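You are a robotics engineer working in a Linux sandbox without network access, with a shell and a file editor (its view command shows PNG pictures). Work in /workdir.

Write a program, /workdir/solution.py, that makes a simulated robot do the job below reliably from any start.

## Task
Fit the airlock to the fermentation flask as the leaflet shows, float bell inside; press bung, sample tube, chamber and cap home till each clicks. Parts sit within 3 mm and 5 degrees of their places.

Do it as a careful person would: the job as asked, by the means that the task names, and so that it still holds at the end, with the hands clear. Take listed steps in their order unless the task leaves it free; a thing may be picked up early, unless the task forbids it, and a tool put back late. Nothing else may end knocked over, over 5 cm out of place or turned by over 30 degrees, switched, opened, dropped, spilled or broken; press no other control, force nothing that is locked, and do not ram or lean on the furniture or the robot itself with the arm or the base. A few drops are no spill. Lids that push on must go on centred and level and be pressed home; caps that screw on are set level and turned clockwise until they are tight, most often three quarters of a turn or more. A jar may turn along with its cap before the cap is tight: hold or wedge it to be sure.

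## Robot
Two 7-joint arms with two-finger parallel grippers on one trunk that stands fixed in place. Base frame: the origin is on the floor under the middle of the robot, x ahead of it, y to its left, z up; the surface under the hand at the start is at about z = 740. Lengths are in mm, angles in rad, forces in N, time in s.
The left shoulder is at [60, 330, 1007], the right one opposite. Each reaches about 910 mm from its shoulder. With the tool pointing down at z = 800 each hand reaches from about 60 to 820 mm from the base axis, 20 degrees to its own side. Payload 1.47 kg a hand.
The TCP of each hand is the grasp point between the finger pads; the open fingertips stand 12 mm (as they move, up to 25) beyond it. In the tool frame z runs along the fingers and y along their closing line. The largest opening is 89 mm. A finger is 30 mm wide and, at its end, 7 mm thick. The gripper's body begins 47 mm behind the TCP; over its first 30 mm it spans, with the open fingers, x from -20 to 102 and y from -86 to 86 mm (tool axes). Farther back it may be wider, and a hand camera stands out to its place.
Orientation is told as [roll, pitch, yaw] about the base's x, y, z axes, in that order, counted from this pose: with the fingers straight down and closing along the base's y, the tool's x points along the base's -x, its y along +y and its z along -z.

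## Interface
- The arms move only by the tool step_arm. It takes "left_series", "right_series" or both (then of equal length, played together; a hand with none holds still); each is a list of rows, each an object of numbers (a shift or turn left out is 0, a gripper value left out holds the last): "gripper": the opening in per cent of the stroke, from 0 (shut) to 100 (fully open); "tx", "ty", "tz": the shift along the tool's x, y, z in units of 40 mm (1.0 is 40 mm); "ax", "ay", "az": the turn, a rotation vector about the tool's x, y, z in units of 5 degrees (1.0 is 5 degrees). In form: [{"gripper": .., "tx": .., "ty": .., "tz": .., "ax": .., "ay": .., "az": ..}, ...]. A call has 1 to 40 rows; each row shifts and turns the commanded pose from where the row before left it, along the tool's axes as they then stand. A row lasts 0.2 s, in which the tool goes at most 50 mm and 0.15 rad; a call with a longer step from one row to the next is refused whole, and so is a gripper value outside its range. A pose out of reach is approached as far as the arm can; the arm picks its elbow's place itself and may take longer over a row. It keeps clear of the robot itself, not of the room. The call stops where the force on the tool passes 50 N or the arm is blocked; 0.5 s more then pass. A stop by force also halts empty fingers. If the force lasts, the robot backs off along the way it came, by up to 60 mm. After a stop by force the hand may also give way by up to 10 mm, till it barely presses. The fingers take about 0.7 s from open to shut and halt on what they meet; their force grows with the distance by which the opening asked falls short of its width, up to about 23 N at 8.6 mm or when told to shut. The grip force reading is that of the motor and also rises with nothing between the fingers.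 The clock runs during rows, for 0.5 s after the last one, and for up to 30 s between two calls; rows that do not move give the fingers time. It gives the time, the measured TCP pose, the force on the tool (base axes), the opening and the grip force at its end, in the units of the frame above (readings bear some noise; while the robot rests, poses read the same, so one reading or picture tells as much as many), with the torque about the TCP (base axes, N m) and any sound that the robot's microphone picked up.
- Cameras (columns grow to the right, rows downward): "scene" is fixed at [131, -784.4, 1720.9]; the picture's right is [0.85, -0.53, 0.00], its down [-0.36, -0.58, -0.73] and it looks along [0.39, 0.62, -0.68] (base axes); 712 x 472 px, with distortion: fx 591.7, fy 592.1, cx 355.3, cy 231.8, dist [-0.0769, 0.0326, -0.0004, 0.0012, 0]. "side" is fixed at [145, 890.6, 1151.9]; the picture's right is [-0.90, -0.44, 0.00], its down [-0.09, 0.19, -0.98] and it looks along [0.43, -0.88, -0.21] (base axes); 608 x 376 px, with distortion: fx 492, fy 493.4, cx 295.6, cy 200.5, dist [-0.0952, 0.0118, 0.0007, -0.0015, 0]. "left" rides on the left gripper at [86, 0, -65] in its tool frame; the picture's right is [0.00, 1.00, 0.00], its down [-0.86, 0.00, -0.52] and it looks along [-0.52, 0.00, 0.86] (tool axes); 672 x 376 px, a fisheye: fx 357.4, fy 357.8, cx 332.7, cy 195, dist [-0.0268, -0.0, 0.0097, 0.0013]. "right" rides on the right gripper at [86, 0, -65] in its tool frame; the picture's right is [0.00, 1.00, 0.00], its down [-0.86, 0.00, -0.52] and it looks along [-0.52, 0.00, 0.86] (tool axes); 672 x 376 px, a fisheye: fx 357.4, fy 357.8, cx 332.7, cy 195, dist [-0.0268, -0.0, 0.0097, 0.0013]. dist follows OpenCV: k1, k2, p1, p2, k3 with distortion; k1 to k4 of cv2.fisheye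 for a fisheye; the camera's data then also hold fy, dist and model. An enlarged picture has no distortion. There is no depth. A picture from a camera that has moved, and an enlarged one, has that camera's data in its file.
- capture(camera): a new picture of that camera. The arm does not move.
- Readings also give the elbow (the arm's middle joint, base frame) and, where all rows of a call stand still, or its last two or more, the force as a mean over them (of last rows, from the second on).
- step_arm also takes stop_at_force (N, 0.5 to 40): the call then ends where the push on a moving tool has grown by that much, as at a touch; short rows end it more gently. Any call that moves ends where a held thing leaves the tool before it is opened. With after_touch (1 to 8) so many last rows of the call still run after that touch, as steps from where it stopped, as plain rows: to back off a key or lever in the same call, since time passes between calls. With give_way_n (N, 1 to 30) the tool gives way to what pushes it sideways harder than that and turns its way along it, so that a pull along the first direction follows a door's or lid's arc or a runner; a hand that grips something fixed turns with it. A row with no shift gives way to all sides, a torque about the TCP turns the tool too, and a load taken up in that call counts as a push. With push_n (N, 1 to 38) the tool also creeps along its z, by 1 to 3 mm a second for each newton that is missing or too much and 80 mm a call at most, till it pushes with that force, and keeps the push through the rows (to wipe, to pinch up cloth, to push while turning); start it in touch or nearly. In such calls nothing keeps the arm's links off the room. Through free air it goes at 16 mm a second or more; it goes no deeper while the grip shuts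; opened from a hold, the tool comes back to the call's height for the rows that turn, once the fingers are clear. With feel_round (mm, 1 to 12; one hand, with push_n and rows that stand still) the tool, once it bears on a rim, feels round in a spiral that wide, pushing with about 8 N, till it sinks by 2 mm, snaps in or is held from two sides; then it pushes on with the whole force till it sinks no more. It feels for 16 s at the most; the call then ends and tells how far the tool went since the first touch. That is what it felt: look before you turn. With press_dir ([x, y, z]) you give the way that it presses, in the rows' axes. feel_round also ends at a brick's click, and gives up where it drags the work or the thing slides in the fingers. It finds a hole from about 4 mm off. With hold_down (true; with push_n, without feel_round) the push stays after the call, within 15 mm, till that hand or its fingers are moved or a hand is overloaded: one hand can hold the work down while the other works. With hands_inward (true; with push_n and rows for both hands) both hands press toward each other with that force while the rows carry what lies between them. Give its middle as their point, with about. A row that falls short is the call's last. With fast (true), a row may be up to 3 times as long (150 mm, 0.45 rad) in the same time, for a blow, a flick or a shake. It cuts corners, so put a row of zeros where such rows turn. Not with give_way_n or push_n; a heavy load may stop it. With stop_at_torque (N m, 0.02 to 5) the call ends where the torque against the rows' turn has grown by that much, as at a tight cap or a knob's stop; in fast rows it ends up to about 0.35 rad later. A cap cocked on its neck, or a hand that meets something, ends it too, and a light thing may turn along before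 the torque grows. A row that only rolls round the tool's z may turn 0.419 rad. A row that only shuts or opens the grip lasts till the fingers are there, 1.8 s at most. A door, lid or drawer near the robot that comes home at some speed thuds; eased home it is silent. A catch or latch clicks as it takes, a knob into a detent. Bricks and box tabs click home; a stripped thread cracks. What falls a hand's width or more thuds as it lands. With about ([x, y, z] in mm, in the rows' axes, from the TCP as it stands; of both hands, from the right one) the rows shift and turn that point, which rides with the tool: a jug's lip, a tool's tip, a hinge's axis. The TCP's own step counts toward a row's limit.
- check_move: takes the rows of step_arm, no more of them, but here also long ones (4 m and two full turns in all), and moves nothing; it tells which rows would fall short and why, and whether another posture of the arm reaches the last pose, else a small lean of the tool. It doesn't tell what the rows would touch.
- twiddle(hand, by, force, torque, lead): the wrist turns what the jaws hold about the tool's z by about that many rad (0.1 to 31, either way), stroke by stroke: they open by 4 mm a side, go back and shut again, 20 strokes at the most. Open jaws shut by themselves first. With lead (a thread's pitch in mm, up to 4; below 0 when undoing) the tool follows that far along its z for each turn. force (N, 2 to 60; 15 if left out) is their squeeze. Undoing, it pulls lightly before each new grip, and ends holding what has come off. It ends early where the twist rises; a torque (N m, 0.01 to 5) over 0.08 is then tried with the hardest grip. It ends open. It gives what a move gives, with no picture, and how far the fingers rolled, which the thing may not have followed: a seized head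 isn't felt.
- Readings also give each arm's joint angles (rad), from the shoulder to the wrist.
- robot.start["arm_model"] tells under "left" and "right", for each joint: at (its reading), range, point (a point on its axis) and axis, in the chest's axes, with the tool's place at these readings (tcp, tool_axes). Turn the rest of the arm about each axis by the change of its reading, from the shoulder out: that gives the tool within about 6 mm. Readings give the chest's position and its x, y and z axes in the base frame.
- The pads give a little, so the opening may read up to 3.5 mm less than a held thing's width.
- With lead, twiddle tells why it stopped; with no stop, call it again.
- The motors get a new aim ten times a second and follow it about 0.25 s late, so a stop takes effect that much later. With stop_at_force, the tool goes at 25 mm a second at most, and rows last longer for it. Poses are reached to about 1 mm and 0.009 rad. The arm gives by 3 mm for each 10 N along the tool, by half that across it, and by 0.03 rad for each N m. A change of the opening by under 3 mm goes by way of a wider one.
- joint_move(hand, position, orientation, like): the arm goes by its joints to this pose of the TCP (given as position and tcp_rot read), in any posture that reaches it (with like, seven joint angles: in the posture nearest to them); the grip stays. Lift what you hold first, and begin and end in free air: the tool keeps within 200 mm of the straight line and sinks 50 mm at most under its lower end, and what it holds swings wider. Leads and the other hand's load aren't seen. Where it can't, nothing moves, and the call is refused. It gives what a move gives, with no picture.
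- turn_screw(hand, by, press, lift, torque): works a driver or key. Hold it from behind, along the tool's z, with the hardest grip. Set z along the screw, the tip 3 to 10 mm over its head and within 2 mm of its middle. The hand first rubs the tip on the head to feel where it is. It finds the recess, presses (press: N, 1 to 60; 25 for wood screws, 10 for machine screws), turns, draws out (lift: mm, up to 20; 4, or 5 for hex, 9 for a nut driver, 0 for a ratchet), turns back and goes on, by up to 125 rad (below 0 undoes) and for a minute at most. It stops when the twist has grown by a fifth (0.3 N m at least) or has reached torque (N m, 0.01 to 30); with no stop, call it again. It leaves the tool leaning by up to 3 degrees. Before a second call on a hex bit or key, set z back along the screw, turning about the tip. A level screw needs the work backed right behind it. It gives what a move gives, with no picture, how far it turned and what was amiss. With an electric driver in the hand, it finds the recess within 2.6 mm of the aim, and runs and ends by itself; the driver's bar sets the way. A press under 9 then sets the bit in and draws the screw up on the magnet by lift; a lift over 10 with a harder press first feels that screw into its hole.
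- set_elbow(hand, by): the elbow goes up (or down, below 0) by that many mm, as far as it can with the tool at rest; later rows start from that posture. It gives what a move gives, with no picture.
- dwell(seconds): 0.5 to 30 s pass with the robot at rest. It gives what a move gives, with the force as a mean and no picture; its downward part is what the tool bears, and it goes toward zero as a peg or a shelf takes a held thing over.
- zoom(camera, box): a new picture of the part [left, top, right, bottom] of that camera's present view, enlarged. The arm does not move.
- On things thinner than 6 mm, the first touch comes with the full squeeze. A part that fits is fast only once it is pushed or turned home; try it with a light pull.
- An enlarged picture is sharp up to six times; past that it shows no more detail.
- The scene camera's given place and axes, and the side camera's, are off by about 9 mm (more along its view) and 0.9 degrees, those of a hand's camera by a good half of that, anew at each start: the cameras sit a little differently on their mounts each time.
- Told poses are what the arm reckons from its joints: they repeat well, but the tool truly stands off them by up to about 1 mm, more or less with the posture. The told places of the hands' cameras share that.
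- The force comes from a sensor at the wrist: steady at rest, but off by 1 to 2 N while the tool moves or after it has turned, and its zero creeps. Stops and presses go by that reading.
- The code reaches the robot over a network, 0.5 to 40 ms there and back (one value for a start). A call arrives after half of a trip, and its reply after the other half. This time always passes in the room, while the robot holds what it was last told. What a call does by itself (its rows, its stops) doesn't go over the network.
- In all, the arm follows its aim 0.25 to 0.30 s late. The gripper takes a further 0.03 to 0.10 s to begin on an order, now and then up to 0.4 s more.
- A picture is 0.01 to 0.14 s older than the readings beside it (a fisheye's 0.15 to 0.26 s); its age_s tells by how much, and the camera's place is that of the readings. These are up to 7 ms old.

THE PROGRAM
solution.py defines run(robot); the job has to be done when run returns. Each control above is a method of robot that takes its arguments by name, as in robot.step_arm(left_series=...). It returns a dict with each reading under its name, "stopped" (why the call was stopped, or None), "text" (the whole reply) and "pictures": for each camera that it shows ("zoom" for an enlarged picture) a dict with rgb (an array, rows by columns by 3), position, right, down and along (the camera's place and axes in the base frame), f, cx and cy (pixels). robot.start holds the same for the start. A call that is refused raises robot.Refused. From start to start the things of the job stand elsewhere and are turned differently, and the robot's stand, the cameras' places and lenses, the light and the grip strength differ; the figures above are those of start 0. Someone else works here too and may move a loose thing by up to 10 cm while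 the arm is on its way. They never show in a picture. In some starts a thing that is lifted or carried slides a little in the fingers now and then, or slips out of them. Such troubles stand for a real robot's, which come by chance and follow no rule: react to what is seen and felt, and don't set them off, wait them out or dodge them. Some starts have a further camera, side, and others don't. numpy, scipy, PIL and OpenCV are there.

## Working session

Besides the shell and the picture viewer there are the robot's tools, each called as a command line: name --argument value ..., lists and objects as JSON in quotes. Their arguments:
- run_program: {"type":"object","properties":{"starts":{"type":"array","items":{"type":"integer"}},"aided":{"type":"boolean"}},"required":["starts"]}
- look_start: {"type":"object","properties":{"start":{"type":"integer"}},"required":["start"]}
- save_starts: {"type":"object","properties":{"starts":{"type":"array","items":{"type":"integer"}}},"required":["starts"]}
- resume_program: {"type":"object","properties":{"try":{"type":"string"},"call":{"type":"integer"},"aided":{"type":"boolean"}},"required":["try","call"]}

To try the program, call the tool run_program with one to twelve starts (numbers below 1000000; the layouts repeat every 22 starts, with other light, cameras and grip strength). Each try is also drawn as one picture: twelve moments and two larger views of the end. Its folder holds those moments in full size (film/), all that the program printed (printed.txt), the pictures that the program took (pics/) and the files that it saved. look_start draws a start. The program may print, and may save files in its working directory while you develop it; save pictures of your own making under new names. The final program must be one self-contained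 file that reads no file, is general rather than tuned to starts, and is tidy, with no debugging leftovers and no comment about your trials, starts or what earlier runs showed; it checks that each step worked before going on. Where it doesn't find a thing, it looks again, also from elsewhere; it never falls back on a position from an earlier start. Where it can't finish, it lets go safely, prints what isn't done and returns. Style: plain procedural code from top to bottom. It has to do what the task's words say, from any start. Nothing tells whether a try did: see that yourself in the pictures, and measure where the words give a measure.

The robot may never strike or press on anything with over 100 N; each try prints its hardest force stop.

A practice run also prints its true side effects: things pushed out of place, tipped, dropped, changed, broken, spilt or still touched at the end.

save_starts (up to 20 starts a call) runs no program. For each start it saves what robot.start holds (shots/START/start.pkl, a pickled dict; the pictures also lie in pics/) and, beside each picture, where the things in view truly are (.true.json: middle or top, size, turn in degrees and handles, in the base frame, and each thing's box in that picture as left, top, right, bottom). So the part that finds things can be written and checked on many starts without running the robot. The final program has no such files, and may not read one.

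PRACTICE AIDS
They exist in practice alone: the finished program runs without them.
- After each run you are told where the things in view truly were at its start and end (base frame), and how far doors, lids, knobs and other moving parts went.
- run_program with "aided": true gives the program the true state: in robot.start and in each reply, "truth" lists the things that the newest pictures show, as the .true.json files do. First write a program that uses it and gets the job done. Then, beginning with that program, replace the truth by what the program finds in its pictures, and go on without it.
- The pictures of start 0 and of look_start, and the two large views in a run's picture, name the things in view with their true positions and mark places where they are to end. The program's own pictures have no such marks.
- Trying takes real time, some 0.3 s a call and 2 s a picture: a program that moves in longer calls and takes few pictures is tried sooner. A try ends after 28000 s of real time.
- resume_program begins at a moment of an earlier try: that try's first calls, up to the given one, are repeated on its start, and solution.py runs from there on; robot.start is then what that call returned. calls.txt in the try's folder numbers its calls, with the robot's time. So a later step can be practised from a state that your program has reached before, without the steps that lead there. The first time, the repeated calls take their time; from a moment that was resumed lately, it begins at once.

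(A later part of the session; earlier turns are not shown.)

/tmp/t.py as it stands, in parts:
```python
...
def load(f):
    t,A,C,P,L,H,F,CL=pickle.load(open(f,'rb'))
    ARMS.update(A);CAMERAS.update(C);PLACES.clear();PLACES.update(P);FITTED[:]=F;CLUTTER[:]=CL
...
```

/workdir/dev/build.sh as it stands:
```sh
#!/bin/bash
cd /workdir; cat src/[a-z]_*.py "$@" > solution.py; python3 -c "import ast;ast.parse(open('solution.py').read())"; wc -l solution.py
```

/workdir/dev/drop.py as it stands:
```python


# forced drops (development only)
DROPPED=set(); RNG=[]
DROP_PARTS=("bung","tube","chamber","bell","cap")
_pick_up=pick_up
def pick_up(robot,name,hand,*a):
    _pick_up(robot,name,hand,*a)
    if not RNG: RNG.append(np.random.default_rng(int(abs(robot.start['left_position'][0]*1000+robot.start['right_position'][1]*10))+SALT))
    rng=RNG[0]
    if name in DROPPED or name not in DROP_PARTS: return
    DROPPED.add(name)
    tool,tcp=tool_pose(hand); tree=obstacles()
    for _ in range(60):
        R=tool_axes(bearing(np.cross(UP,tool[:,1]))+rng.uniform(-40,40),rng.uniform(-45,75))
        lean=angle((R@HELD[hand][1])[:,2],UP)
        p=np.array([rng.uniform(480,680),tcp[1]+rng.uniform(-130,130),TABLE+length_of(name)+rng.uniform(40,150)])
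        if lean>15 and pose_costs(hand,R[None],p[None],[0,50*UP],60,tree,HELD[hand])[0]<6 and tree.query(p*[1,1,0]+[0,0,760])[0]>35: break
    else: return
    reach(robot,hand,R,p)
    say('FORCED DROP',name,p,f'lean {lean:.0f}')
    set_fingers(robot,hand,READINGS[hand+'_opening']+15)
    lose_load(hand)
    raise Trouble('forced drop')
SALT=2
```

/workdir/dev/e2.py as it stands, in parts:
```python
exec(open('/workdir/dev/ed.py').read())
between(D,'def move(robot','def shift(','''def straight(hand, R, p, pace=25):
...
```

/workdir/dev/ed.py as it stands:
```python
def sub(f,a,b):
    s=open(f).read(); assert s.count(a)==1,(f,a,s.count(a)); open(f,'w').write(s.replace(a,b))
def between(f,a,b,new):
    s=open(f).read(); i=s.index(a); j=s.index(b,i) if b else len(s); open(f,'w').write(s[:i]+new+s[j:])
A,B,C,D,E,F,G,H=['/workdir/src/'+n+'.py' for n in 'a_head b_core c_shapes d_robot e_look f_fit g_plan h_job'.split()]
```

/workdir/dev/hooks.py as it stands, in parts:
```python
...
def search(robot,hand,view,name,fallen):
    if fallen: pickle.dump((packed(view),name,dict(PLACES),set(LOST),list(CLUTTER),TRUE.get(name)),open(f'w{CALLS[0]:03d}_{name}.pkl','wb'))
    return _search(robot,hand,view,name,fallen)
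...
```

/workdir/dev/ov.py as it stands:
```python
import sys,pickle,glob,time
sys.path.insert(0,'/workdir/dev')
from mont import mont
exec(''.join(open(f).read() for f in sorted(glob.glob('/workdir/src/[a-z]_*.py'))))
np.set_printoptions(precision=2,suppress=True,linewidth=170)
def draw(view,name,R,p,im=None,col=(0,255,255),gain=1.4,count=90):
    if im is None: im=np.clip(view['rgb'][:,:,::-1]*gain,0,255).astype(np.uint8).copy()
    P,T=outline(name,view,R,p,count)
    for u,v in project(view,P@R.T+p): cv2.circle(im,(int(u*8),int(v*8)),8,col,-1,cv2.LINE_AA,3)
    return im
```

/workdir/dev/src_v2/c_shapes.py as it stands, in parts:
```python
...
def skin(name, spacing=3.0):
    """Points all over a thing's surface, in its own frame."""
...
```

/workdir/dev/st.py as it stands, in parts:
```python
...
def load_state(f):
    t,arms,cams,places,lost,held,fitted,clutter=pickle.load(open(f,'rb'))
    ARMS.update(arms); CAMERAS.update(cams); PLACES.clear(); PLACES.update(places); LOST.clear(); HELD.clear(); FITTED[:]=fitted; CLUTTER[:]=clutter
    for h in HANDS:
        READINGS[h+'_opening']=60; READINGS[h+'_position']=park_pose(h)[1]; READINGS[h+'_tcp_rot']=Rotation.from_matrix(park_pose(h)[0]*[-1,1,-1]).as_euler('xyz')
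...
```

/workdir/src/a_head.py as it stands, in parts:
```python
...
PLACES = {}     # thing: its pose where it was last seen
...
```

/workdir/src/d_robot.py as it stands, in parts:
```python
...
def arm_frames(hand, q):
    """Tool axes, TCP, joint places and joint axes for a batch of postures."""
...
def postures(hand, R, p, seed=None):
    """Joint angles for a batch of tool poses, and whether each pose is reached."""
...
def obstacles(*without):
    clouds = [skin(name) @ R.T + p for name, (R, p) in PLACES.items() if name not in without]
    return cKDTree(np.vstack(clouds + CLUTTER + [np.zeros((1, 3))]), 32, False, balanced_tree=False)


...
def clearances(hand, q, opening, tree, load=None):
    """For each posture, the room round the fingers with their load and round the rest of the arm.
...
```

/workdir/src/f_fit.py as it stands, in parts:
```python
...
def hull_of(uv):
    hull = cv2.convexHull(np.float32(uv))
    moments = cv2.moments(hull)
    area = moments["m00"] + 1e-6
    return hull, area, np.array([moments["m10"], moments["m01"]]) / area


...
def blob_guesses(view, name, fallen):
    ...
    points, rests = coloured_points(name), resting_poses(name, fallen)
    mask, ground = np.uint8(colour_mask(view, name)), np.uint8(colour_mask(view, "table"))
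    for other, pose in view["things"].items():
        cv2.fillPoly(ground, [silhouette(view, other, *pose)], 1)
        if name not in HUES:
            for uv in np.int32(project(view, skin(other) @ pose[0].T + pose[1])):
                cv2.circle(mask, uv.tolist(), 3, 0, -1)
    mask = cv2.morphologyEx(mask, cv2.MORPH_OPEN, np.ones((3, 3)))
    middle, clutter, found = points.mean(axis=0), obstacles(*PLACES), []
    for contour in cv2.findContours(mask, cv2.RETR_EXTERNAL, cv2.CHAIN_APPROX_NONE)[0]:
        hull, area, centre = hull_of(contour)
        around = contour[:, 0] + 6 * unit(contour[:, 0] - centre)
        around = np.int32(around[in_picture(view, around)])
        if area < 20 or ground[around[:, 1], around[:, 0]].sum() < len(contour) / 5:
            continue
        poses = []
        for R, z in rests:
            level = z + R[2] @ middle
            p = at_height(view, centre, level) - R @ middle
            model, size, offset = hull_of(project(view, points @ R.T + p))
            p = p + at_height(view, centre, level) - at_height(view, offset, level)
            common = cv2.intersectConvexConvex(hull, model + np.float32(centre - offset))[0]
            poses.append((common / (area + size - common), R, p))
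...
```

View /workdir/dev/m.png

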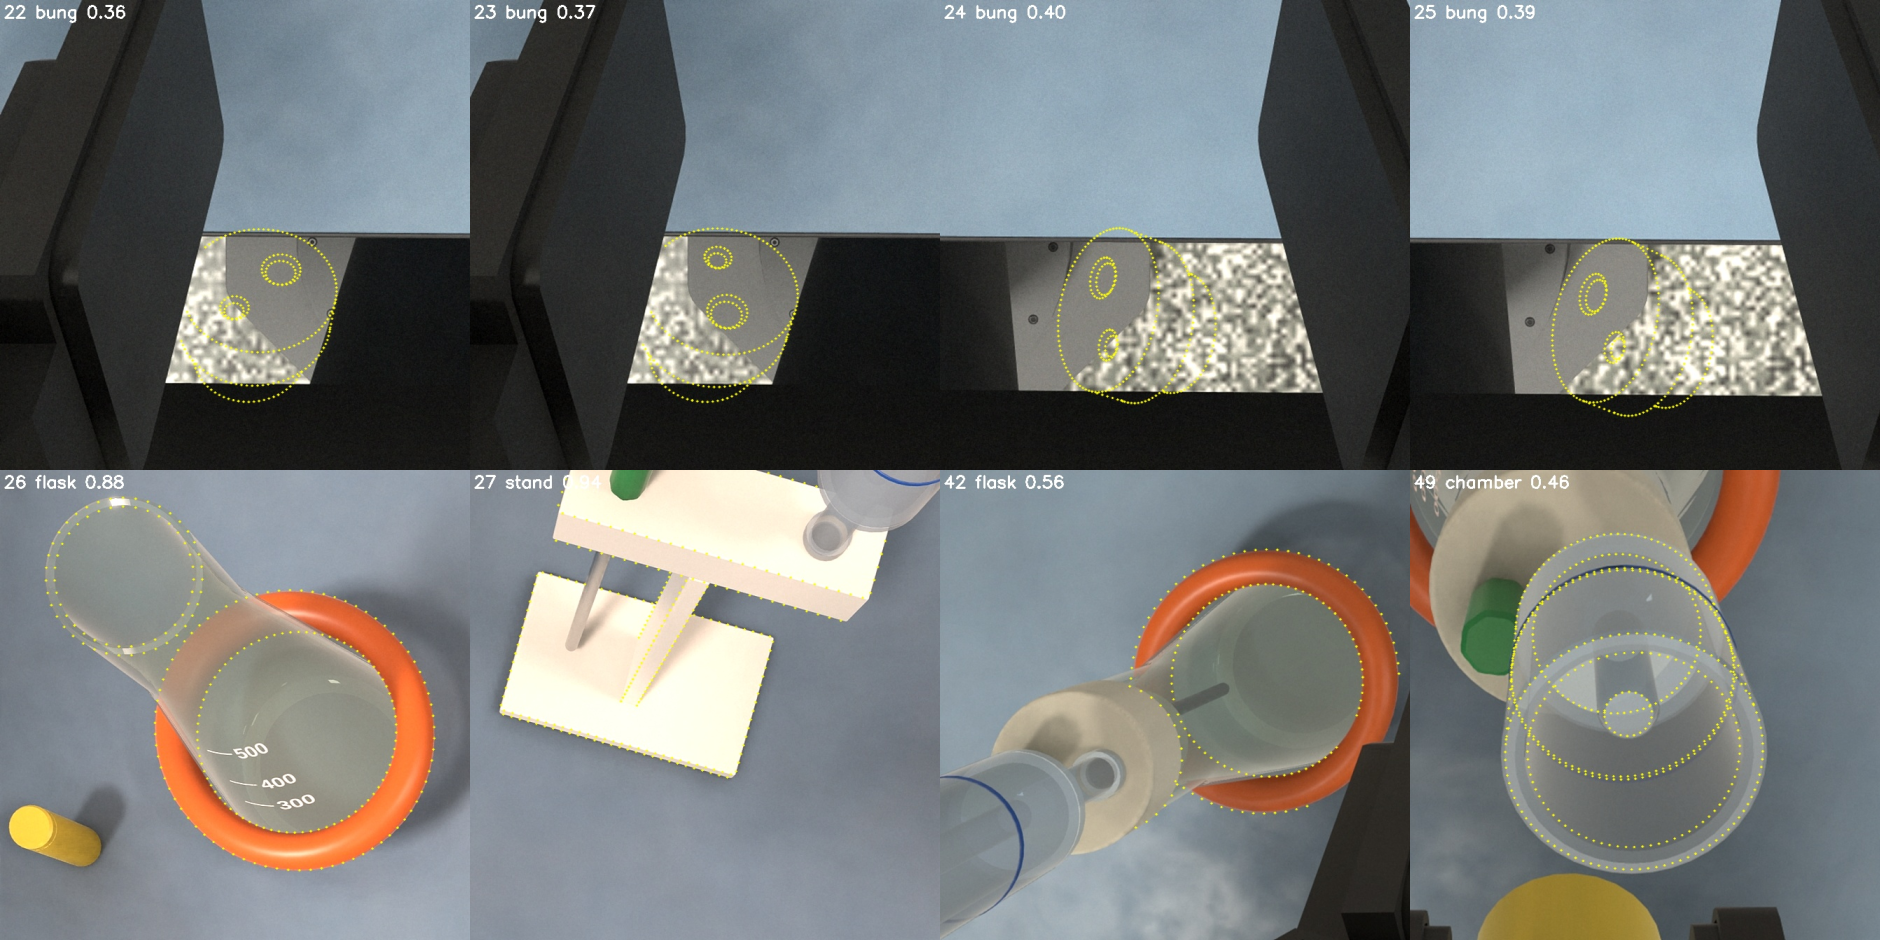

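```bash
cd /workdir && cp src/f_fit.py /tmp/f_old.py && cat > dev/e3.py <<'EOF'
exec(open('/workdir/dev/ed.py').read())
sub(F,'''    middle, clutter, found = points.mean(axis=0), obstacles(*PLACES), []
''','''    table = hull_of(np.r_[np.argwhere(cv2.erode(ground, np.ones((15, 15))).T), [view["centre"]]])[0]
    middle, clutter, found = points.mean(axis=0), obstacles(*PLACES), []
''')
sub(F,'''        if area < 20 or ground[around[:, 1], around[:, 0]].sum() < len(contour) / 5:
''','''        if (area < 20 or cv2.pointPolygonTest(table, centre.tolist(), True) < -13
                or ground[around[:, 1], around[:, 0]].sum() < len(contour) / 5):
''')
EOF
python3 dev/e3.py && cat > dev/t4.py <<'EOF'
import sys,cv2,numpy as np,glob,pickle
src=lambda ff:''.join(open(ff if 'f_fit' in f else f).read() for f in sorted(glob.glob('/workdir/src/[a-z]_*.py')))
N={};O={}; exec(src('/workdir/src/f_fit.py'),N); exec(src('/tmp/f_old.py'),O)
fs=sorted(glob.glob('runs/03[128]_*/w*.pkl')+glob.glob('runs/024_*/w*.pkl')); tot=np.zeros((2,2),int)
for f in fs:
    v,name,places,lost,clutter,true=pickle.load(open(f,'rb')); v['rgb']=cv2.imdecode(v['rgb'],1); v['balance']=N['colour_balance'](v['rgb'])
    res=[]
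    for M in (O,N):
        M['PLACES'].clear(); M['PLACES'].update(places); M['CLUTTER'][:]=clutter
        g=M['blob_guesses'](dict(v),name,True)
        good=[true is not None and np.linalg.norm((M['middle_of'](name,*x[0])-true['centre'])[:2])<70 for x in g]
        res.append((sum(good)>0,len(good)-sum(good)))
    tot+=np.array(res)
    if res[0][0]!=res[1][0]: print(f,res)
print(len(fs),tot)
EOF
python3 dev/t4.py
```

```text
151 [[126 118]
 [126 109]]
```

```bash
cd /workdir && sed -i 's/^SALT=.*/SALT=3/' dev/drop.py && dev/build.sh dev/hooks.py dev/drop.py
```

```text
1782 solution.py
```

run_program --starts '[226,208,265,243,223,234,236,261,263,280]' --aided true

```text
start 226: the program ran to its end; ended at 1038 s after 601 calls; force stops 0; side effects: none; picture: runs/039_start226/film.png
truly, at the start (base frame, mm): fermentation flask middle [701.0, 40.0, 822.0], turned -63.0 degrees; float bell middle [533.0, 25.0, 757.0], turned -91.0 degrees; silicone bung middle [416.0, 216.0, 756.0], turned -133.0 degrees; sample tube middle [632.0, -211.0, 825.0], turned -110.0 degrees; airlock chamber middle [608.0, -277.0, 909.0], turned -110.0 degrees; airlock cap middle [464.0, -105.0, 746.0], turned -164.0 degrees
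truly, at the end (base frame, mm): fermentation flask middle [711.0, 46.0, 822.0], turned -50.0 degrees; float bell middle [703.0, 39.0, 978.0], turned 122.0 degrees; silicone bung middle [711.0, 46.0, 905.0], turned -139.0 degrees; sample tube middle [720.0, 54.0, 871.0], turned -58.0 degrees; airlock chamber middle [703.0, 39.0, 955.0], turned -29.0 degrees; airlock cap middle [703.0, 39.0, 1005.0], turned -124.0 degrees; gas sachet middle [525.0, 430.0, 792.0], turned -90.0 degrees; clamp nut middle [490.0, 665.0, 748.0], turned 0.0 degrees; culture dish middle [515.0, 560.0, 747.0], turned -75.0 degrees
fitting the bung: the bung is not where it was
fitting the bung: forced drop
fitting the tube: forced drop
fitting the tube: stopped in row 25 (right hand): the arm was blocked (forearm on something outside); the commanded pose is now the measured one
fitting the tube: stopped in row 25 (right hand): the arm was blocked (forearm on something outside); the commanded pose is now the measured one
fitting the tube: stopped in row 24 (right hand): the arm was blocked (forearm on something outside); the commanded pose is now the measured one
fitting the chamber: forced drop
fitting the bell: forced drop
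fitting the cap: forced drop
RESULT ['bung', 'tube', 'chamber', 'bell', 'cap']

start 208: the program ran to its end; ended at 737 s after 451 calls; force stops 0; side effects: none; picture: runs/039_start208/film.png
truly, at the start (base frame, mm): fermentation flask middle [523.0, -135.0, 822.0], turned -178.0 degrees; float bell middle [784.0, 12.0, 757.0], turned -154.0 degrees; silicone bung middle [584.0, 54.0, 756.0], turned -40.0 degrees; sample tube middle [657.0, -66.0, 825.0], turned -83.0 degrees; airlock chamber middle [665.0, -135.0, 909.0], turned -83.0 degrees; airlock cap middle [740.0, -255.0, 746.0], turned -100.0 degrees; tube stand middle [661.0, -101.0, 807.0], turned -83.0 degrees
truly, at the end (base frame, mm): fermentation flask middle [523.0, -135.0, 822.0], turned -178.0 degrees; float bell middle [528.0, -144.0, 978.0], turned 1.0 degrees; silicone bung middle [523.0, -135.0, 905.0], turned -60.0 degrees; sample tube middle [517.0, -124.0, 871.0], turned 87.0 degrees; airlock chamber middle [528.0, -144.0, 955.0], turned 93.0 degrees; airlock cap middle [528.0, -144.0, 1005.0], turned 30.0 degrees
fitting the bung: forced drop
fitting the bung: the bung is not where it was
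fitting the tube: forced drop
fitting the chamber: forced drop
fitting the bell: forced drop
fitting the cap: forced drop
fitting the cap: the arm does not reach its aim
fitting the cap: the arm does not reach its aim
RESULT ['bung', 'tube', 'chamber', 'bell', 'cap']

start 265: the program ran to its end; ended at 870 s after 527 calls; force stops 0; side effects: none; picture: runs/039_start265/film.png
truly, at the start (base frame, mm): fermentation flask middle [712.0, 152.0, 822.0], turned 119.0 degrees; float bell middle [777.0, 324.0, 757.0], turned 44.0 degrees; silicone bung middle [528.0, 127.0, 756.0], turned 102.0 degrees; sample tube middle [603.0, -24.0, 825.0], turned -83.0 degrees; airlock chamber middle [611.0, -93.0, 909.0], turned -83.0 degrees; airlock cap middle [814.0, -198.0, 746.0], turned -171.0 degrees
truly, at the end (base frame, mm): fermentation flask middle [712.0, 152.0, 822.0], turned 119.0 degrees; float bell middle [702.0, 150.0, 978.0], turned 153.0 degrees; silicone bung middle [712.0, 152.0, 905.0], turned -173.0 degrees; sample tube middle [724.0, 154.0, 871.0], turned -114.0 degrees; airlock chamber middle [702.0, 151.0, 955.0], turned -111.0 degrees; airlock cap middle [702.0, 151.0, 1005.0], turned 155.0 degrees
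fitting the bung: the bung is not where it was
fitting the bung: forced drop
fitting the tube: forced drop
fitting the chamber: forced drop
fitting the chamber: the chamber is not where it was
fitting the bell: forced drop
fitting the cap: forced drop
RESULT ['bung', 'tube', 'chamber', 'bell', 'cap']

start 243: the program ran to its end; ended at 658 s after 414 calls; force stops 0; side effects: none; picture: runs/039_start243/film.png
truly, at the start (base frame, mm): fermentation flask middle [712.0, 152.0, 822.0], turned 119.0 degrees; float bell middle [777.0, 324.0, 757.0], turned 44.0 degrees; silicone bung middle [528.0, 127.0, 756.0], turned 102.0 degrees; sample tube middle [603.0, -24.0, 825.0], turned -83.0 degrees; airlock chamber middle [611.0, -93.0, 909.0], turned -83.0 degrees; airlock cap middle [814.0, -198.0, 746.0], turned -171.0 degrees
truly, at the end (base frame, mm): fermentation flask middle [712.0, 152.0, 822.0], turned 120.0 degrees; float bell middle [715.0, 143.0, 978.0], turned 54.0 degrees; silicone bung middle [712.0, 152.0, 905.0], turned -71.0 degrees; sample tube middle [708.0, 164.0, 871.0], turned -37.0 degrees; airlock chamber middle [715.0, 143.0, 955.0], turned -32.0 degrees; airlock cap middle [715.0, 143.0, 1005.0], turned -42.0 degrees
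fitting the bung: forced drop
fitting the tube: forced drop
fitting the chamber: forced drop
fitting the bell: forced drop
fitting the cap: forced drop
fitting the cap: the arm does not reach its aim
RESULT ['bung', 'tube', 'chamber', 'bell', 'cap']

start 223: the program ran to its end; ended at 666 s after 409 calls; force stops 0; side effects: none; picture: runs/039_start223/film.png
truly, at the start (base frame, mm): fermentation flask middle [633.0, 258.0, 822.0], turned -100.0 degrees; float bell middle [793.0, 273.0, 757.0], turned 158.0 degrees; silicone bung middle [464.0, 312.0, 756.0], turned 131.0 degrees; sample tube middle [626.0, -52.0, 825.0], turned -85.0 degrees; airlock chamber middle [631.0, -122.0, 909.0], turned -85.0 degrees; airlock cap middle [792.0, 127.0, 746.0], turned -62.0 degrees; tube stand middle [629.0, -87.0, 807.0], turned -85.0 degrees
truly, at the end (base frame, mm): fermentation flask middle [633.0, 258.0, 822.0], turned -100.0 degrees; float bell middle [627.0, 265.0, 978.0], turned -152.0 degrees; silicone bung middle [633.0, 258.0, 905.0], turned 131.0 degrees; sample tube middle [642.0, 249.0, 871.0], turned -140.0 degrees; airlock chamber middle [627.0, 266.0, 955.0], turned 130.0 degrees; airlock cap middle [627.0, 266.0, 1005.0], turned -109.0 degrees
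fitting the bung: forced drop
fitting the tube: forced drop
fitting the chamber: forced drop
fitting the bell: forced drop
fitting the cap: forced drop
RESULT ['bung', 'tube', 'chamber', 'bell', 'cap']

start 234: the program ran to its end; ended at 822 s after 486 calls; force stops 0; side effects: none; picture: runs/039_start234/film.png
truly, at the start (base frame, mm): fermentation flask middle [537.0, 370.0, 822.0], turned 75.0 degrees; float bell middle [653.0, 281.0, 757.0], turned 62.0 degrees; silicone bung middle [521.0, 228.0, 756.0], turned -109.0 degrees; sample tube middle [636.0, 111.0, 825.0], turned -83.0 degrees; airlock chamber middle [644.0, 42.0, 909.0], turned -83.0 degrees; airlock cap middle [623.0, 210.0, 746.0], turned 34.0 degrees; gas sachet middle [575.0, 580.0, 792.0], turned -90.0 degrees; tube stand middle [640.0, 76.0, 807.0], turned -83.0 degrees
truly, at the end (base frame, mm): fermentation flask middle [537.0, 370.0, 822.0], turned 75.0 degrees; float bell middle [537.0, 360.0, 978.0], turned -34.0 degrees; silicone bung middle [537.0, 370.0, 905.0], turned -102.0 degrees; sample tube middle [540.0, 382.0, 871.0], turned -136.0 degrees; airlock chamber middle [535.0, 360.0, 955.0], turned -119.0 degrees; airlock cap middle [535.0, 360.0, 1005.0], turned 71.0 degrees; gas sachet middle [575.0, 580.0, 792.0], turned -90.0 degrees
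fitting the bung: forced drop
fitting the bung: stopped in row 36 (right hand): the held thing left the tool; the commanded pose is now the measured one
fitting the tube: forced drop
fitting the chamber: forced drop
fitting the bell: forced drop
fitting the cap: forced drop
fitting the cap: stopped in row 8 (right hand): the held thing left the tool; the commanded pose is now the measured one
RESULT ['bung', 'tube', 'chamber', 'bell', 'cap']

start 236: the program ran to its end; ended at 801 s after 487 calls; force stops 0; side effects: none; picture: runs/039_start236/film.png
truly, at the start (base frame, mm): fermentation flask middle [649.0, -105.0, 822.0], turned 7.0 degrees; float bell middle [538.0, 87.0, 757.0], turned 158.0 degrees; silicone bung middle [448.0, 169.0, 756.0], turned 69.0 degrees; sample tube middle [581.0, -244.0, 825.0], turned -103.0 degrees; airlock chamber middle [565.0, -312.0, 909.0], turned -103.0 degrees; airlock cap middle [529.0, -1.0, 746.0], turned -136.0 degrees
truly, at the end (base frame, mm): fermentation flask middle [650.0, -105.0, 822.0], turned 7.0 degrees; float bell middle [651.0, -115.0, 978.0], turned 1.0 degrees; silicone bung middle [650.0, -105.0, 905.0], turned -86.0 degrees; sample tube middle [649.0, -92.0, 871.0], turned 102.0 degrees; airlock chamber middle [650.0, -115.0, 955.0], turned -74.0 degrees; airlock cap middle [650.0, -115.0, 1005.0], turned -108.0 degrees; clamp nut middle [490.0, 615.0, 748.0], turned 0.0 degrees; culture dish middle [515.0, 510.0, 747.0], turned -75.0 degrees
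fitting the bung: forced drop
fitting the tube: forced drop
fitting the chamber: forced drop
fitting the bell: forced drop
fitting the bell: the bell is not where it was
fitting the cap: forced drop
RESULT ['bung', 'tube', 'chamber', 'bell', 'cap']

start 261: the program ran to its end; ended at 987 s after 592 calls; force stops 0; side effects: none; picture: runs/039_start261/film.png
truly, at the start (base frame, mm): fermentation flask middle [566.0, -95.0, 822.0], turned 160.0 degrees; float bell middle [432.0, -114.0, 757.0], turned -89.0 degrees; silicone bung middle [749.0, 134.0, 756.0], turned -49.0 degrees; sample tube middle [719.0, -201.0, 825.0], turned -101.0 degrees; airlock chamber middle [706.0, -270.0, 909.0], turned -101.0 degrees; airlock cap middle [432.0, -236.0, 746.0], turned -76.0 degrees
truly, at the end (base frame, mm): fermentation flask middle [566.0, -96.0, 822.0], turned 160.0 degrees; float bell middle [572.0, -88.0, 978.0], turned 123.0 degrees; silicone bung middle [566.0, -96.0, 905.0], turned 48.0 degrees; sample tube middle [557.0, -105.0, 871.0], turned -164.0 degrees; airlock chamber middle [572.0, -88.0, 955.0], turned 22.0 degrees; airlock cap middle [572.0, -88.0, 1005.0], turned 87.0 degrees; clamp nut middle [490.0, 615.0, 748.0], turned 0.0 degrees; culture dish middle [515.0, 510.0, 747.0], turned -75.0 degrees
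fitting the bung: forced drop
fitting the bung: stopped in row 17 (left hand): the held thing left the tool; the commanded pose is now the measured one
fitting the bung: stopped in row 11 (right hand): the held thing left the tool; the commanded pose is now the measured one
fitting the bung: the arm does not reach its aim
fitting the bung: stopped in row 12 (left hand): the held thing left the tool; the commanded pose is now the measured one
fitting the tube: stopped in row 8 (right hand): the held thing left the tool; the commanded pose is now the measured one
fitting the chamber: forced drop
fitting the bell: forced drop
fitting the cap: forced drop
fitting the cap: stopped in row 17 (left hand): the held thing left the tool; the commanded pose is now the measured one
RESULT ['bung', 'tube', 'chamber', 'bell', 'cap']

start 263: the program ran to its end; ended at 665 s after 434 calls; force stops 0; side effects: none; picture: runs/039_start263/film.png
truly, at the start (base frame, mm): fermentation flask middle [698.0, 54.0, 822.0], turned -91.0 degrees; float bell middle [593.0, -65.0, 757.0], turned 179.0 degrees; silicone bung middle [616.0, 166.0, 756.0], turned 170.0 degrees; sample tube middle [584.0, -216.0, 825.0], turned -89.0 degrees; airlock chamber middle [585.0, -286.0, 909.0], turned -89.0 degrees; airlock cap middle [465.0, -54.0, 746.0], turned -52.0 degrees; tube stand middle [584.0, -251.0, 807.0], turned -89.0 degrees
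truly, at the end (base frame, mm): fermentation flask middle [698.0, 54.0, 822.0], turned -91.0 degrees; float bell middle [688.0, 51.0, 978.0], turned 179.0 degrees; silicone bung middle [698.0, 54.0, 905.0], turned -165.0 degrees; sample tube middle [710.0, 57.0, 871.0], turned 72.0 degrees; airlock chamber middle [688.0, 51.0, 955.0], turned -109.0 degrees; airlock cap middle [688.0, 51.0, 1005.0], turned -65.0 degrees
fitting the bung: forced drop
fitting the tube: forced drop
fitting the chamber: forced drop
fitting the chamber: stopped in row 1 (right hand): the held thing left the tool; the commanded pose is now the measured one
fitting the bell: forced drop
fitting the cap: forced drop
RESULT ['bung', 'tube', 'chamber', 'bell', 'cap']

start 280: the program ran to its end; ended at 776 s after 459 calls; force stops 0; side effects: none; picture: runs/039_start280/film.png
truly, at the start (base frame, mm): fermentation flask middle [649.0, -105.0, 822.0], turned 7.0 degrees; float bell middle [538.0, 87.0, 757.0], turned 158.0 degrees; silicone bung middle [448.0, 169.0, 756.0], turned 69.0 degrees; sample tube middle [581.0, -244.0, 825.0], turned -103.0 degrees; airlock chamber middle [565.0, -312.0, 909.0], turned -103.0 degrees; airlock cap middle [529.0, -1.0, 746.0], turned -136.0 degrees; tube stand middle [573.0, -278.0, 807.0], turned -103.0 degrees
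truly, at the end (base frame, mm): fermentation flask middle [649.0, -105.0, 822.0], turned 7.0 degrees; float bell middle [657.0, -113.0, 978.0], turned 1.0 degrees; silicone bung middle [649.0, -105.0, 905.0], turned -46.0 degrees; sample tube middle [641.0, -96.0, 871.0], turned -96.0 degrees; airlock chamber middle [656.0, -112.0, 955.0], turned -122.0 degrees; airlock cap middle [656.0, -112.0, 1005.0], turned -168.0 degrees; clamp nut middle [490.0, 615.0, 748.0], turned 0.0 degrees; culture dish middle [515.0, 510.0, 747.0], turned -75.0 degrees
fitting the bung: forced drop
fitting the tube: forced drop
fitting the chamber: forced drop
fitting the bell: forced drop
fitting the cap: forced drop
RESULT ['bung', 'tube', 'chamber', 'bell', 'cap']
```

```bash
cd /workdir && cat dev/lg.sh; grep -n "blocked" runs/039_start226/log.txt | cut -c1-200; n=$(grep -n "blocked" runs/039_start226/log.txt | head -1 | cut -d: -f1); sed -n "$((n-22)),$((n+45))p" runs/039_start226/log.txt | grep -v " top " | cut -c1-230; grep -h -B1 UNREACHED runs/039_*/log.txt | cut -c1-250; grep MOVED runs/039_start226/log.txt
```

```text
#!/bin/bash
# usage: lg.sh run from to
awk -F'[][|]' -v a=$2 -v b=$3 '$3>=a && $3<=b' /workdir/runs/$1/log.txt | sed 's/  */ /g; s/\[ /[/g; s/ \]/]/g; s/ cpu 0\.[0-9]$//' | cut -c1-${4:-170}
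185:[275|170]    STOP stopped in row 25 (right hand): the arm was blocked (forearm on something outsid [0.6 0.7 0.3] [ 0.6 -0.7 -2.1]
186:[275|170] TROUBLE in insert stopped in row 25 (right hand): the arm was blocked (forearm on something outside); the commanded pose is now the measured one
200:[297|181]    STOP stopped in row 25 (right hand): the arm was blocked (forearm on something outsid [0.  0.5 0.1] [-0.1  0.1 -0.3]
201:[297|181] TROUBLE in insert stopped in row 25 (right hand): the arm was blocked (forearm on something outside); the commanded pose is now the measured one
218:[322|196]    STOP stopped in row 24 (right hand): the arm was blocked (forearm on something outsid [0.3 0.6 0. ] [-0.4  0.3 -0.5]
219:[322|196] TROUBLE in insert stopped in row 24 (right hand): the arm was blocked (forearm on something outside); the commanded pose is now the measured one
[240|148]       tcp [ 711.8 -208.6  769.4] miss [-0.   0.5 -0.7] F [-0.5  0.6  0.1] q [-0.2  1.1  0.6  1.  -0.2  1.2  1.3]
[240|149]    fit45 tube 0.82 n414 [ 717.5 -221.3  747.1] d[-0.9 -0.1  0.1] tilt 88.5 err [-1.1  0.9  0.1] tilt 88 cpu 0.1
[240|149]       rest tube 0.82 [ 717.5 -221.3  747.1] err [-1.1  0.9  0.1] tilt 88/88
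[241|150]       tcp [ 710.9 -210.6  771.1] miss [ 0.  -1.4  1. ] F [0.2 0.2 0.3] q [-0.2  1.1  0.6  1.  -0.2  1.2  1.3]
[249|157]    fit46 tube 0.88 n338 [ 716.8 -221.7  797. ] d[-0.1 -1.4  0.2] tilt 88.6 err [-0.1  0.8  0.2] tilt 88 cpu 0.2
[249|157] pick_up ['tube', 'right'] ->  cpu 1.4
[256|158]    SWEEP right from [0.1 1.  0.  1.  0.3 1.3 1.1] to [ 0.1  0.4  0.   1.6  1.3  1.3 -1.9] is [-0.9  1.3  1.7  1.7 -0.3  0.8 -1.1] aim [ 626.3  -62.1 1085.6] miss [-0.8  1.2 -0.4] 0
[256|159]    fit47 tube 0.87 n337 [ 625.6  -37.4 1098.8] d[ 0.   0.1 -0.2] tilt 0.5 err [-0.   0.4 -0.2] tilt 0 cpu 0.1
[256|160]    fit48 bung 0.82 n204 [701.   39.9 920.1] d[ 0.9 -0.4 -0.3] tilt 0.5 err [ 0.1 -0.3 -0.9] tilt 0 cpu 0.2
[256|160]       rest bung 0.82 [701.   39.9 920.1] err [ 0.1 -0.3 -0.9] tilt 0/0
[258|162]    fit49 tube 0.90 n340 [ 627.5  -39.1 1099.2] d[-0.1 -0.2  0.3] tilt 0.2 err [-0.3 -0.1  0.2] tilt 0 cpu 0.2
[258|163]    fit50 bung 0.85 n193 [700.9  39.7 919.9] d[-0.2 -0.2 -0.2] tilt 0.7 err [-0.1 -0.5 -1.1] tilt 0 cpu 0.2
[258|163]       rest bung 0.85 [700.9  39.7 919.9] err [-0.1 -0.5 -1.1] tilt 1/0
[269|169] line_up ['right'] ->  cpu 1.0
[275|170]    STOP stopped in row 25 (right hand): the arm was blocked (forearm on something outsid [0.6 0.7 0.3] [ 0.6 -0.7 -2.1]
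[275|170] TROUBLE in insert stopped in row 25 (right hand): the arm was blocked (forearm on something outside); the commanded pose is now the measured one
[280|172]    SWEEP right from [ 0.2  0.8  0.   0.9  1.2  1.3 -1.6] to [ 0.1  0.3  0.   1.5  1.2  1.4 -1.8] is [-0.9  1.2  1.7  1.6 -0.2  0.9 -1.1] aim [ 627.   -62.7 1134.8] miss [-0.1 -0.8 -0.2] 0
[282|173]    SWEEP right from [ 0.1  0.3  0.   1.5  1.2  1.4 -1.8] to [ 0.1  0.4  0.   1.6  1.3  1.3 -1.9] is [-0.9  1.3  1.7  1.7 -0.2  0.8 -1.1] aim [ 627.   -62.7 1084.8] miss [0.1 0.9 0.1] 1
[282|174]    MOVED flask (163, [701.0, 40.0, 822.0]) -> [708.0, 43.0, 822.0] 0
[282|174]    fit51 tube 0.90 n340 [ 627.3  -36.9 1097.6] d[-0.1  1.6 -1.3] tilt 0.9 err [ 0.2 -0.  -0.4] tilt 1 cpu 0.2
[282|175]    fit52 bung 0.82 n226 [707.7  43.6 919.9] d[6.9 3.8 0.1] tilt 0.5 err [-0.3  0.4 -1.1] tilt 0 cpu 0.2
[282|175]       rest bung 0.82 [707.7  43.6 919.9] err [-0.3  0.4 -1.1] tilt 0/0
[283|177]    fit53 tube 0.90 n340 [ 632.9  -34.3 1098.7] d[-0.   0.2 -0.3] tilt 0.4 err [-0.6 -0.4 -0.3] tilt 0 cpu 0.2
[283|178]    fit54 bung 0.84 n194 [707.9  43.1 920.1] d[ 0.1 -0.4  0.1] tilt 0.5 err [-0.1  0.  -0.9] tilt 0 cpu 0.2
[283|178]       rest bung 0.84 [707.9  43.1 920.1] err [-0.1  0.  -0.9] tilt 1/0
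[291|180] line_up ['right'] ->  cpu 1.1
[297|181]    STOP stopped in row 25 (right hand): the arm was blocked (forearm on something outsid [0.  0.5 0.1] [-0.1  0.1 -0.3]
[297|181] TROUBLE in insert stopped in row 25 (right hand): the arm was blocked (forearm on something outside); the commanded pose is now the measured one
[301|183]    SWEEP right from [ 0.2  0.8  0.1  0.9  1.2  1.3 -1.6] to [ 0.1  0.4  0.   1.5  1.3  1.4 -1.8] is [-0.8  1.2  1.7  1.6 -0.2  0.9 -1.1] aim [ 633.2  -59.3 1136.2] miss [ 0.3  0.  -0.1] 0
[303|184]    SWEEP right from [ 0.1  0.4  0.   1.5  1.3  1.4 -1.8] to [ 0.1  0.4  0.   1.6  1.3  1.3 -1.9] is [-0.9  1.3  1.7  1.7 -0.2  0.8 -1.2] aim [ 633.2  -59.3 1086.2] miss [ 0.2  0.4 -0.5] 0
[303|185]    fit55 tube 0.88 n321 [ 633.6  -33.9 1098.7] d[0.1 0.1 0.1] tilt 0.6 err [ 0.  -0.5 -0.3] tilt 1 cpu 0.2
[303|186]    fit56 bung 0.84 n199 [709.7  45.  920. ] d[ 1.8  1.9 -0.1] tilt 0.5 err [-0.3 -0.1 -1. ] tilt 0 cpu 0.2
[303|186]       rest bung 0.84 [709.7  45.  920. ] err [-0.3 -0.1 -1. ] tilt 1/0
[305|188]    fit57 tube 0.90 n329 [ 634.7  -32.3 1099. ] d[ 0.  -0.   0.1] tilt 0.2 err [-0.5 -0.3  0. ] tilt 0 cpu 0.2
[305|189]    fit58 bung 0.82 n191 [709.6  45.  919.9] d[-0.1 -0.  -0.1] tilt 0.6 err [-0.4 -0.2 -1.1] tilt 0 cpu 0.2
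[305|189]       rest bung 0.82 [709.6  45.  919.9] err [-0.4 -0.2 -1.1] tilt 1/0
[317|195] line_up ['right'] ->  cpu 1.1
[322|196]    STOP stopped in row 24 (right hand): the arm was blocked (forearm on something outsid [0.3 0.6 0. ] [-0.4  0.3 -0.5]
[322|196] TROUBLE in insert stopped in row 24 (right hand): the arm was blocked (forearm on something outside); the commanded pose is now the measured one
[330|198]    SWEEP right from [ 0.2  0.8  0.1  0.9  1.2  1.3 -1.6] to [0.8 0.9 0.  1.  0.3 1.4 1. ] is [ 0.4  1.   0.7  1.  -0.3  1.4  1.2] aim [486.  164.6 873.2] miss [-0.4  0.3 -0.2] 0
[332|199]    SWEEP right from [0.8 0.9 0.  1.  0.3 1.4 1. ] to [0.8 0.9 0.  1.  0.3 1.3 1. ] is [ 0.4  1.   0.7  1.  -0.3  1.3  1.2] aim [486.  164.6 823.2] miss [-0.1 -0.   0.4] 0
[336|200]    STOP stopped in row 14 (right hand): the force on the tool changed by as much as was  [0.2 0.3 0.3] [-0.3  0.   0. ]
[339|202] lay_down ['right'] ->  cpu 0.1
[342|203]    SWEEP right from [0.8 0.9 0.  1.  0.3 1.3 1. ] to [ 1.   0.3 -0.   1.5 -0.5  1.1  1.2] is [ 0.6  0.4  0.6  1.5 -0.7  1.2  1.3] aim [ 458.7  160.5 1070. ] miss [ 0.6 -0.7 -0.1] 0
[342|205]    fit59 tube 0.82 n755 [499.2 162.  746.8] d[1.3 3.4 0. ] tilt 88.5 err [ 0.3  4.8 -0.1] tilt 88 cpu 2.7
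[342|205]       rest tube 0.82 [499.2 162.  746.8] err [ 0.3  4.8 -0.1] tilt 89/88
[342|206]    fit60 tube 0.62 n766 [499.3 163.5 746.8] d[0.1 1.5 0. ] tilt 88.5 err [ 0.1  5.2 -0.1] tilt 88 cpu 0.2
[342|206]       rest tube 0.62 [499.3 163.5 746.8] err [ 0.1  5.2 -0.1] tilt 89/88
[342|206] plan_grasp ['tube'] -> left az -16 tilt 19 lean 70 reach 36 open 30 cpu 0.6
[588|373]    SWEEP left from [ 1.3  0.6 -0.1  1.8 -1.7  0.7  2.3] to [ 1.3  0.7 -0.1  1.8 -1.7  0.7  2.4] is [ 0.7  0.6  0.7  1.7 -1.6  1.   1.8] aim [ 355.1 -262.1  805.9] miss [ 30.2   4.3 107.6] 10
[588|373]    UNREACHED left [ 355.1 -262.1  805.9] miss [ 30.2   4.3 107.6] q [ 0.7  0.6  0.7  1.7 -1.6  1.   1.8] model (array([[ 1.3,  0.7, -0.1,  1.8, -1.7,  0.7,  2.4]]), array([ True])) tilt 60 az -22
--
[664|408]    SWEEP right from [ 0.9  0.3 -0.   1.6 -0.5  1.   1.1] to [ 1.5  0.4 -0.   2.1 -1.4  1.4  2.4] is [ 0.7  0.5  0.7  1.9 -1.4  1.5  2.1] aim [332.6 139.5 921.5] miss [ 50.8 -16.   16.3] 18
[664|408]    UNREACHED right [332.6 139.5 921.5] miss [ 50.8 -16.   16.3] q [ 0.7  0.5  0.7  1.9 -1.4  1.5  2.1] model (array([[ 1.5,  0.4, -0. ,  2.1, -1.4,  1.4,  2.4]]), array([ True])) tilt 76 az -4
--
[543|349]    SWEEP right from [ 1.1 -0.  -0.   1.9 -0.5  1.1  1.3] to [ 1.4  0.6 -0.   1.9 -1.1  1.2  2.5] is [ 0.8  0.6  0.6  1.9 -1.3  1.4  2.3] aim [346.5 120.5 805.9] miss [11.9 -1.2 50.1] 8
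[543|349]    UNREACHED right [346.5 120.5 805.9] miss [11.9 -1.2 50.1] q [ 0.8  0.6  0.6  1.9 -1.3  1.4  2.3] model (array([[ 1.4,  0.6, -0. ,  1.9, -1.1,  1.2,  2.5]]), array([ True])) tilt 60 az -20
--
[235|138]    SWEEP right from [ 1.6  0.3 -0.   2.1 -0.7  1.6  2.5] to [ 1.6 -0.4 -0.   2.2 -0.6  1.4  1.7] is [ 1.7  0.3 -0.1  2.1 -0.7  1.6  2.5] aim [ 175.7   32.  1070. ] miss [  40.9   -0.3 -160.1] 45
[235|138]    UNREACHED right [ 175.7   32.  1070. ] miss [  40.9   -0.3 -160.1] q [ 1.7  0.3 -0.1  2.1 -0.7  1.6  2.5] model (array([[ 1.6, -0.4, -0. ,  2.2, -0.6,  1.4,  1.7]]), array([ True])) tilt 31 az 0
[58|42]    MOVED bung (40, [416.0, 216.0, 756.0]) -> [359.0, 242.0, 756.0] 0
[282|174]    MOVED flask (163, [701.0, 40.0, 822.0]) -> [708.0, 43.0, 822.0] 0
```

```bash
cd /workdir && cat dev/st.py | head -30; grep -h -B1 -A1 "set_elbow" runs/0[23]*/log.txt | cut -c1-200 | tail -24; ls runs/039_start226/state1[0-9]*; grep -n "^ *1\(69\|70\)\b" runs/039_start226/calls.txt | cut -c1-200
```

```text
exec(open('/workdir/dev/ov.py').read())
def load_state(f):
    t,arms,cams,places,lost,held,fitted,clutter=pickle.load(open(f,'rb'))
    ARMS.update(arms); CAMERAS.update(cams); PLACES.clear(); PLACES.update(places); LOST.clear(); HELD.clear(); FITTED[:]=fitted; CLUTTER[:]=clutter
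    for h in HANDS:
        READINGS[h+'_opening']=60; READINGS[h+'_position']=park_pose(h)[1]; READINGS[h+'_tcp_rot']=Rotation.from_matrix(park_pose(h)[0]*[-1,1,-1]).as_euler('xyz')
def describe(name,r):
    if not r: return 'none'
    ld=in_hand(name,r[1],r[2],*PLACES[name]); tree=obstacles(name)
    return f"{r[0]} az {bearing(np.cross(UP,r[1][:,1])):.0f} tilt {angle(r[1][:,2],-UP):.0f} lean {lean_of(ld):.0f} reach {finger_reach(ld):.0f} open {r[3]:.0f} flask {placing_on_flask(r[0],ld,tree)[0]:.1f} table {placing_on_table(r[0],ld,tree)[0]:.1f}"
def top_view(marks=(),centre=None,size=230,scale=2):
    im=np.full((2*size*scale,2*size*scale,3),255,np.uint8)
    c=np.array(centre)
    def px(P): return np.int32(np.column_stack([-(P[:,1]-c[1]),-(P[:,0]-c[0])])*scale+size*scale)
    for u in px(CLUTTER[0]): cv2.circle(im,u.tolist(),3,(200,200,200),-1)
    cols=dict(flask=(0,120,255),stand=(120,120,120),bung=(60,60,60),tube=(0,160,0),chamber=(255,120,0),bell=(0,200,200),cap=(0,0,220))
    for n,(R,p) in PLACES.items():
        for u in px(skin(n)@R.T+p): cv2.circle(im,u.tolist(),1,cols[n],-1)
    for P,r,col in marks:
        for u,rr in zip(px(P),np.broadcast_to(r,len(P))): cv2.circle(im,u.tolist(),int(rr*scale),col,1)
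    return im
--
[261|19]    SWEEP left from [ 0.1  0.1 -0.   1.9 -0.8  0.   0.8] to [ 0.4  0.4 -0.3  2.1  0.3 -0.4 -0.1] is [ 0.8  0.5 -0.9  2.1 -0.5 -0.4  0.8] aim [724.9 258.4 977.4] miss [ 0.1 -0.7  0.2] 0
[262|20]     set_elbow left [ 0.8  0.5 -0.8  2.1 -0.3 -0.4  0.6]
[264|21]    SWEEP left from [ 0.4  0.4 -0.3  2.1  0.3 -0.4 -0.1] to [ 0.3  0.9 -0.2  1.8  0.1 -0.5  0.1] is [ 0.5  1.  -0.6  1.8 -0.2 -0.6  0.7] aim [794.5 250.9 827.4] miss [ 0.5 -0.6 -0.1] 0
--
[434|281]    SWEEP left from [ 0.6  1.  -0.   1.  -0.1  1.1  1. ] to [0.5 0.8 0.  1.1 0.3 1.3 1.1] is [ 0.   1.   0.9  1.1 -0.5  1.4  1.5] aim [595.  -34.2 884.6] miss [ 0.6  0.4 -0. ] 0
[435|282]     set_elbow left [0.4 0.8 0.2 1.1 0.2 1.3 1.2]
[436|283] FORCED DROP bell [595.  -34.2 834.6] lean 26
--
[735|463]    SWEEP left from [ 0.7  0.5 -0.   1.3 -0.   0.8  0.1] to [ 0.7  0.5  0.   1.6  0.2  0.7 -0.5] is [ 0.1  0.7  0.8  1.6 -0.5  0.7 -0.1] aim [ 569.4 -116.1  903.6] miss [0.6 0.1 0.1] 0
[736|464]     set_elbow left [ 0.3  0.6  0.5  1.6 -0.2  0.7 -0.3]
[738|466]    fit142 cap 0.99 n214 [ 634.6 -185.4  753.4] d[-0.  -0.5  0.4] tilt 0.1 err [-0.4 -0.4  0.9] tilt 0 cpu 0.1
--
[756|479]    SWEEP left from [ 0.7  1.1  0.   1.   0.2  0.8 -0.5] to [ 0.5  0.6  0.1  1.6  1.2  0.9 -2. ] is [-0.3  1.   1.1  1.7  0.   0.5 -1.3] aim [ 546.9 -155.2  902.2] miss [ 0.8 -0.4  1.1] 0
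[758|480]     set_elbow left [ 0.3  0.6  0.4  1.6  1.1  0.8 -1.9]
[758|480] FORCED DROP cap [ 546.9 -155.2  902.2] lean 35
--
[431|275]       rest stand 0.85 [ 661.4 -103.1  873.3] err [ 0.4 -2.1 -1.2] tilt 0/0
[438|277]     set_elbow left [-0.3  0.7  0.4  1.6  0.5  1.3 -2.2]
[440|279]    fit84 bell 0.75 n326 [561.7 125.9 751.2] d[0.3 3.5 0.1] tilt 88.8 err [0.5 0.9 0.8] tilt 89 cpu 0.1
--
[663|393]    SWEEP left from [ 0.9 -0.2 -0.   2.1 -0.5  0.9  1.1] to [ 0.2  1.   0.   0.9  0.7  2.  -2.3] is [-0.1  1.   0.6  1.   0.3  1.8 -2.1] aim [546.5  41.1 915.8] miss [-0.3  1.   0.8] 1
[664|394]     set_elbow left [-0.1  1.   0.6  1.   0.3  1.8 -2.1]
[666|395]    SWEEP left from [ 0.2  1.   0.   0.9  0.7  2.  -2.3] to [ 0.2  1.1  0.   0.9  0.7  1.8 -2.4] is [-0.   1.2  0.6  1.   0.3  1.7 -2.2] aim [546.5  41.1 805.8] miss [-0.8 -0.4 -0. ] 0
runs/039_start226/state106.pkl
runs/039_start226/state132.pkl
runs/039_start226/state171.pkl
runs/039_start226/state182.pkl
169:169 269.3 s step_arm
170:170 274.8 s step_arm
```

```bash
cd /workdir && cat > dev/t5.py <<'EOF'
exec(open('/workdir/dev/st.py').read())
import re,glob
load_state('runs/039_start226/state171.pkl')
hand='right'; q0=np.array([-0.9,1.3,1.7,1.7,-0.3,0.8,-1.1]); R,p,j,_=arm_frames(hand,q0[None]); print('tcp',p,'elbow',j[0,3],'wrist',j[0,5])
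qm=postures(hand,R,p)[0]; print('model elbow',arm_frames(hand,qm)[2][0,3])
for only in ['chamber','stand','flask']:
    tree=cKDTree(skin(only)@PLACES[only][0].T+PLACES[only][1]); q=q0; out=[]
    for dz in (0,-20,-50,-80,-110,-135):
        pp=p[0]+[60,60,dz]; q=postures(hand,R,pp[None],q)[0][0]; out.append((round(clearances(hand,q[None],12,tree)[1][0]),round(clearances(hand,postures(hand,R,pp[None])[0],12,tree)[1][0])))
    print(only,out)
# elbow drop statistics
D=[]
for f in glob.glob('runs/03[289]_*/log.txt'):
    for l in open(f):
        m=re.search(r'SWEEP (\w+) from \[.*?\] to \[(.*?)\] is \[(.*?)\] aim \[(.*?)\]',l)
        if m:
            a,b,t=(np.array(m.group(k).split(),float) for k in (2,3,4)); e=arm_frames(m.group(1),np.array([a,b]))[2][:,3]; D.append((e[0,2]-e[1,2],t[2],e[1,2]))
D=np.array(D); print(len(D),np.percentile(D[:,0],[5,25,50,75,90,99]))
for th in (40,80,120,200): print(th,(D[:,0]>th).sum()/34,((D[:,0]>th)&(abs(D[:,1]-1150)>1)&(abs(D[:,1]-1070)>1)&(abs(D[:,1]-1100)>1)).sum()/34)
EOF
python3 dev/t5.py
```

```text
tcp [[ 638.6   -76.34 1095.8 ]] elbow [ 275.01 -517.36 1091.98] wrist [ 558.74 -317.1  1144.1 ]
model elbow [ 210.34 -322.21 1263.65]
chamber [(82, 331), (63, 311), (36, 281), (8, 70), (-21, 45), (-44, 24)]
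stand [(256, 331), (242, 311), (218, 281), (195, 251), (64, 100), (40, 80)]
flask [(256, 331), (242, 311), (218, 281), (115, 115), (89, 89), (69, 69)]
907 [ -3.15   6.5   11.55  33.8   51.94 139.64]
40 5.676470588235294 1.6764705882352942
80 0.6470588235294118 0.5
120 0.3235294117647059 0.29411764705882354
200 0.058823529411764705 0.029411764705882353
```

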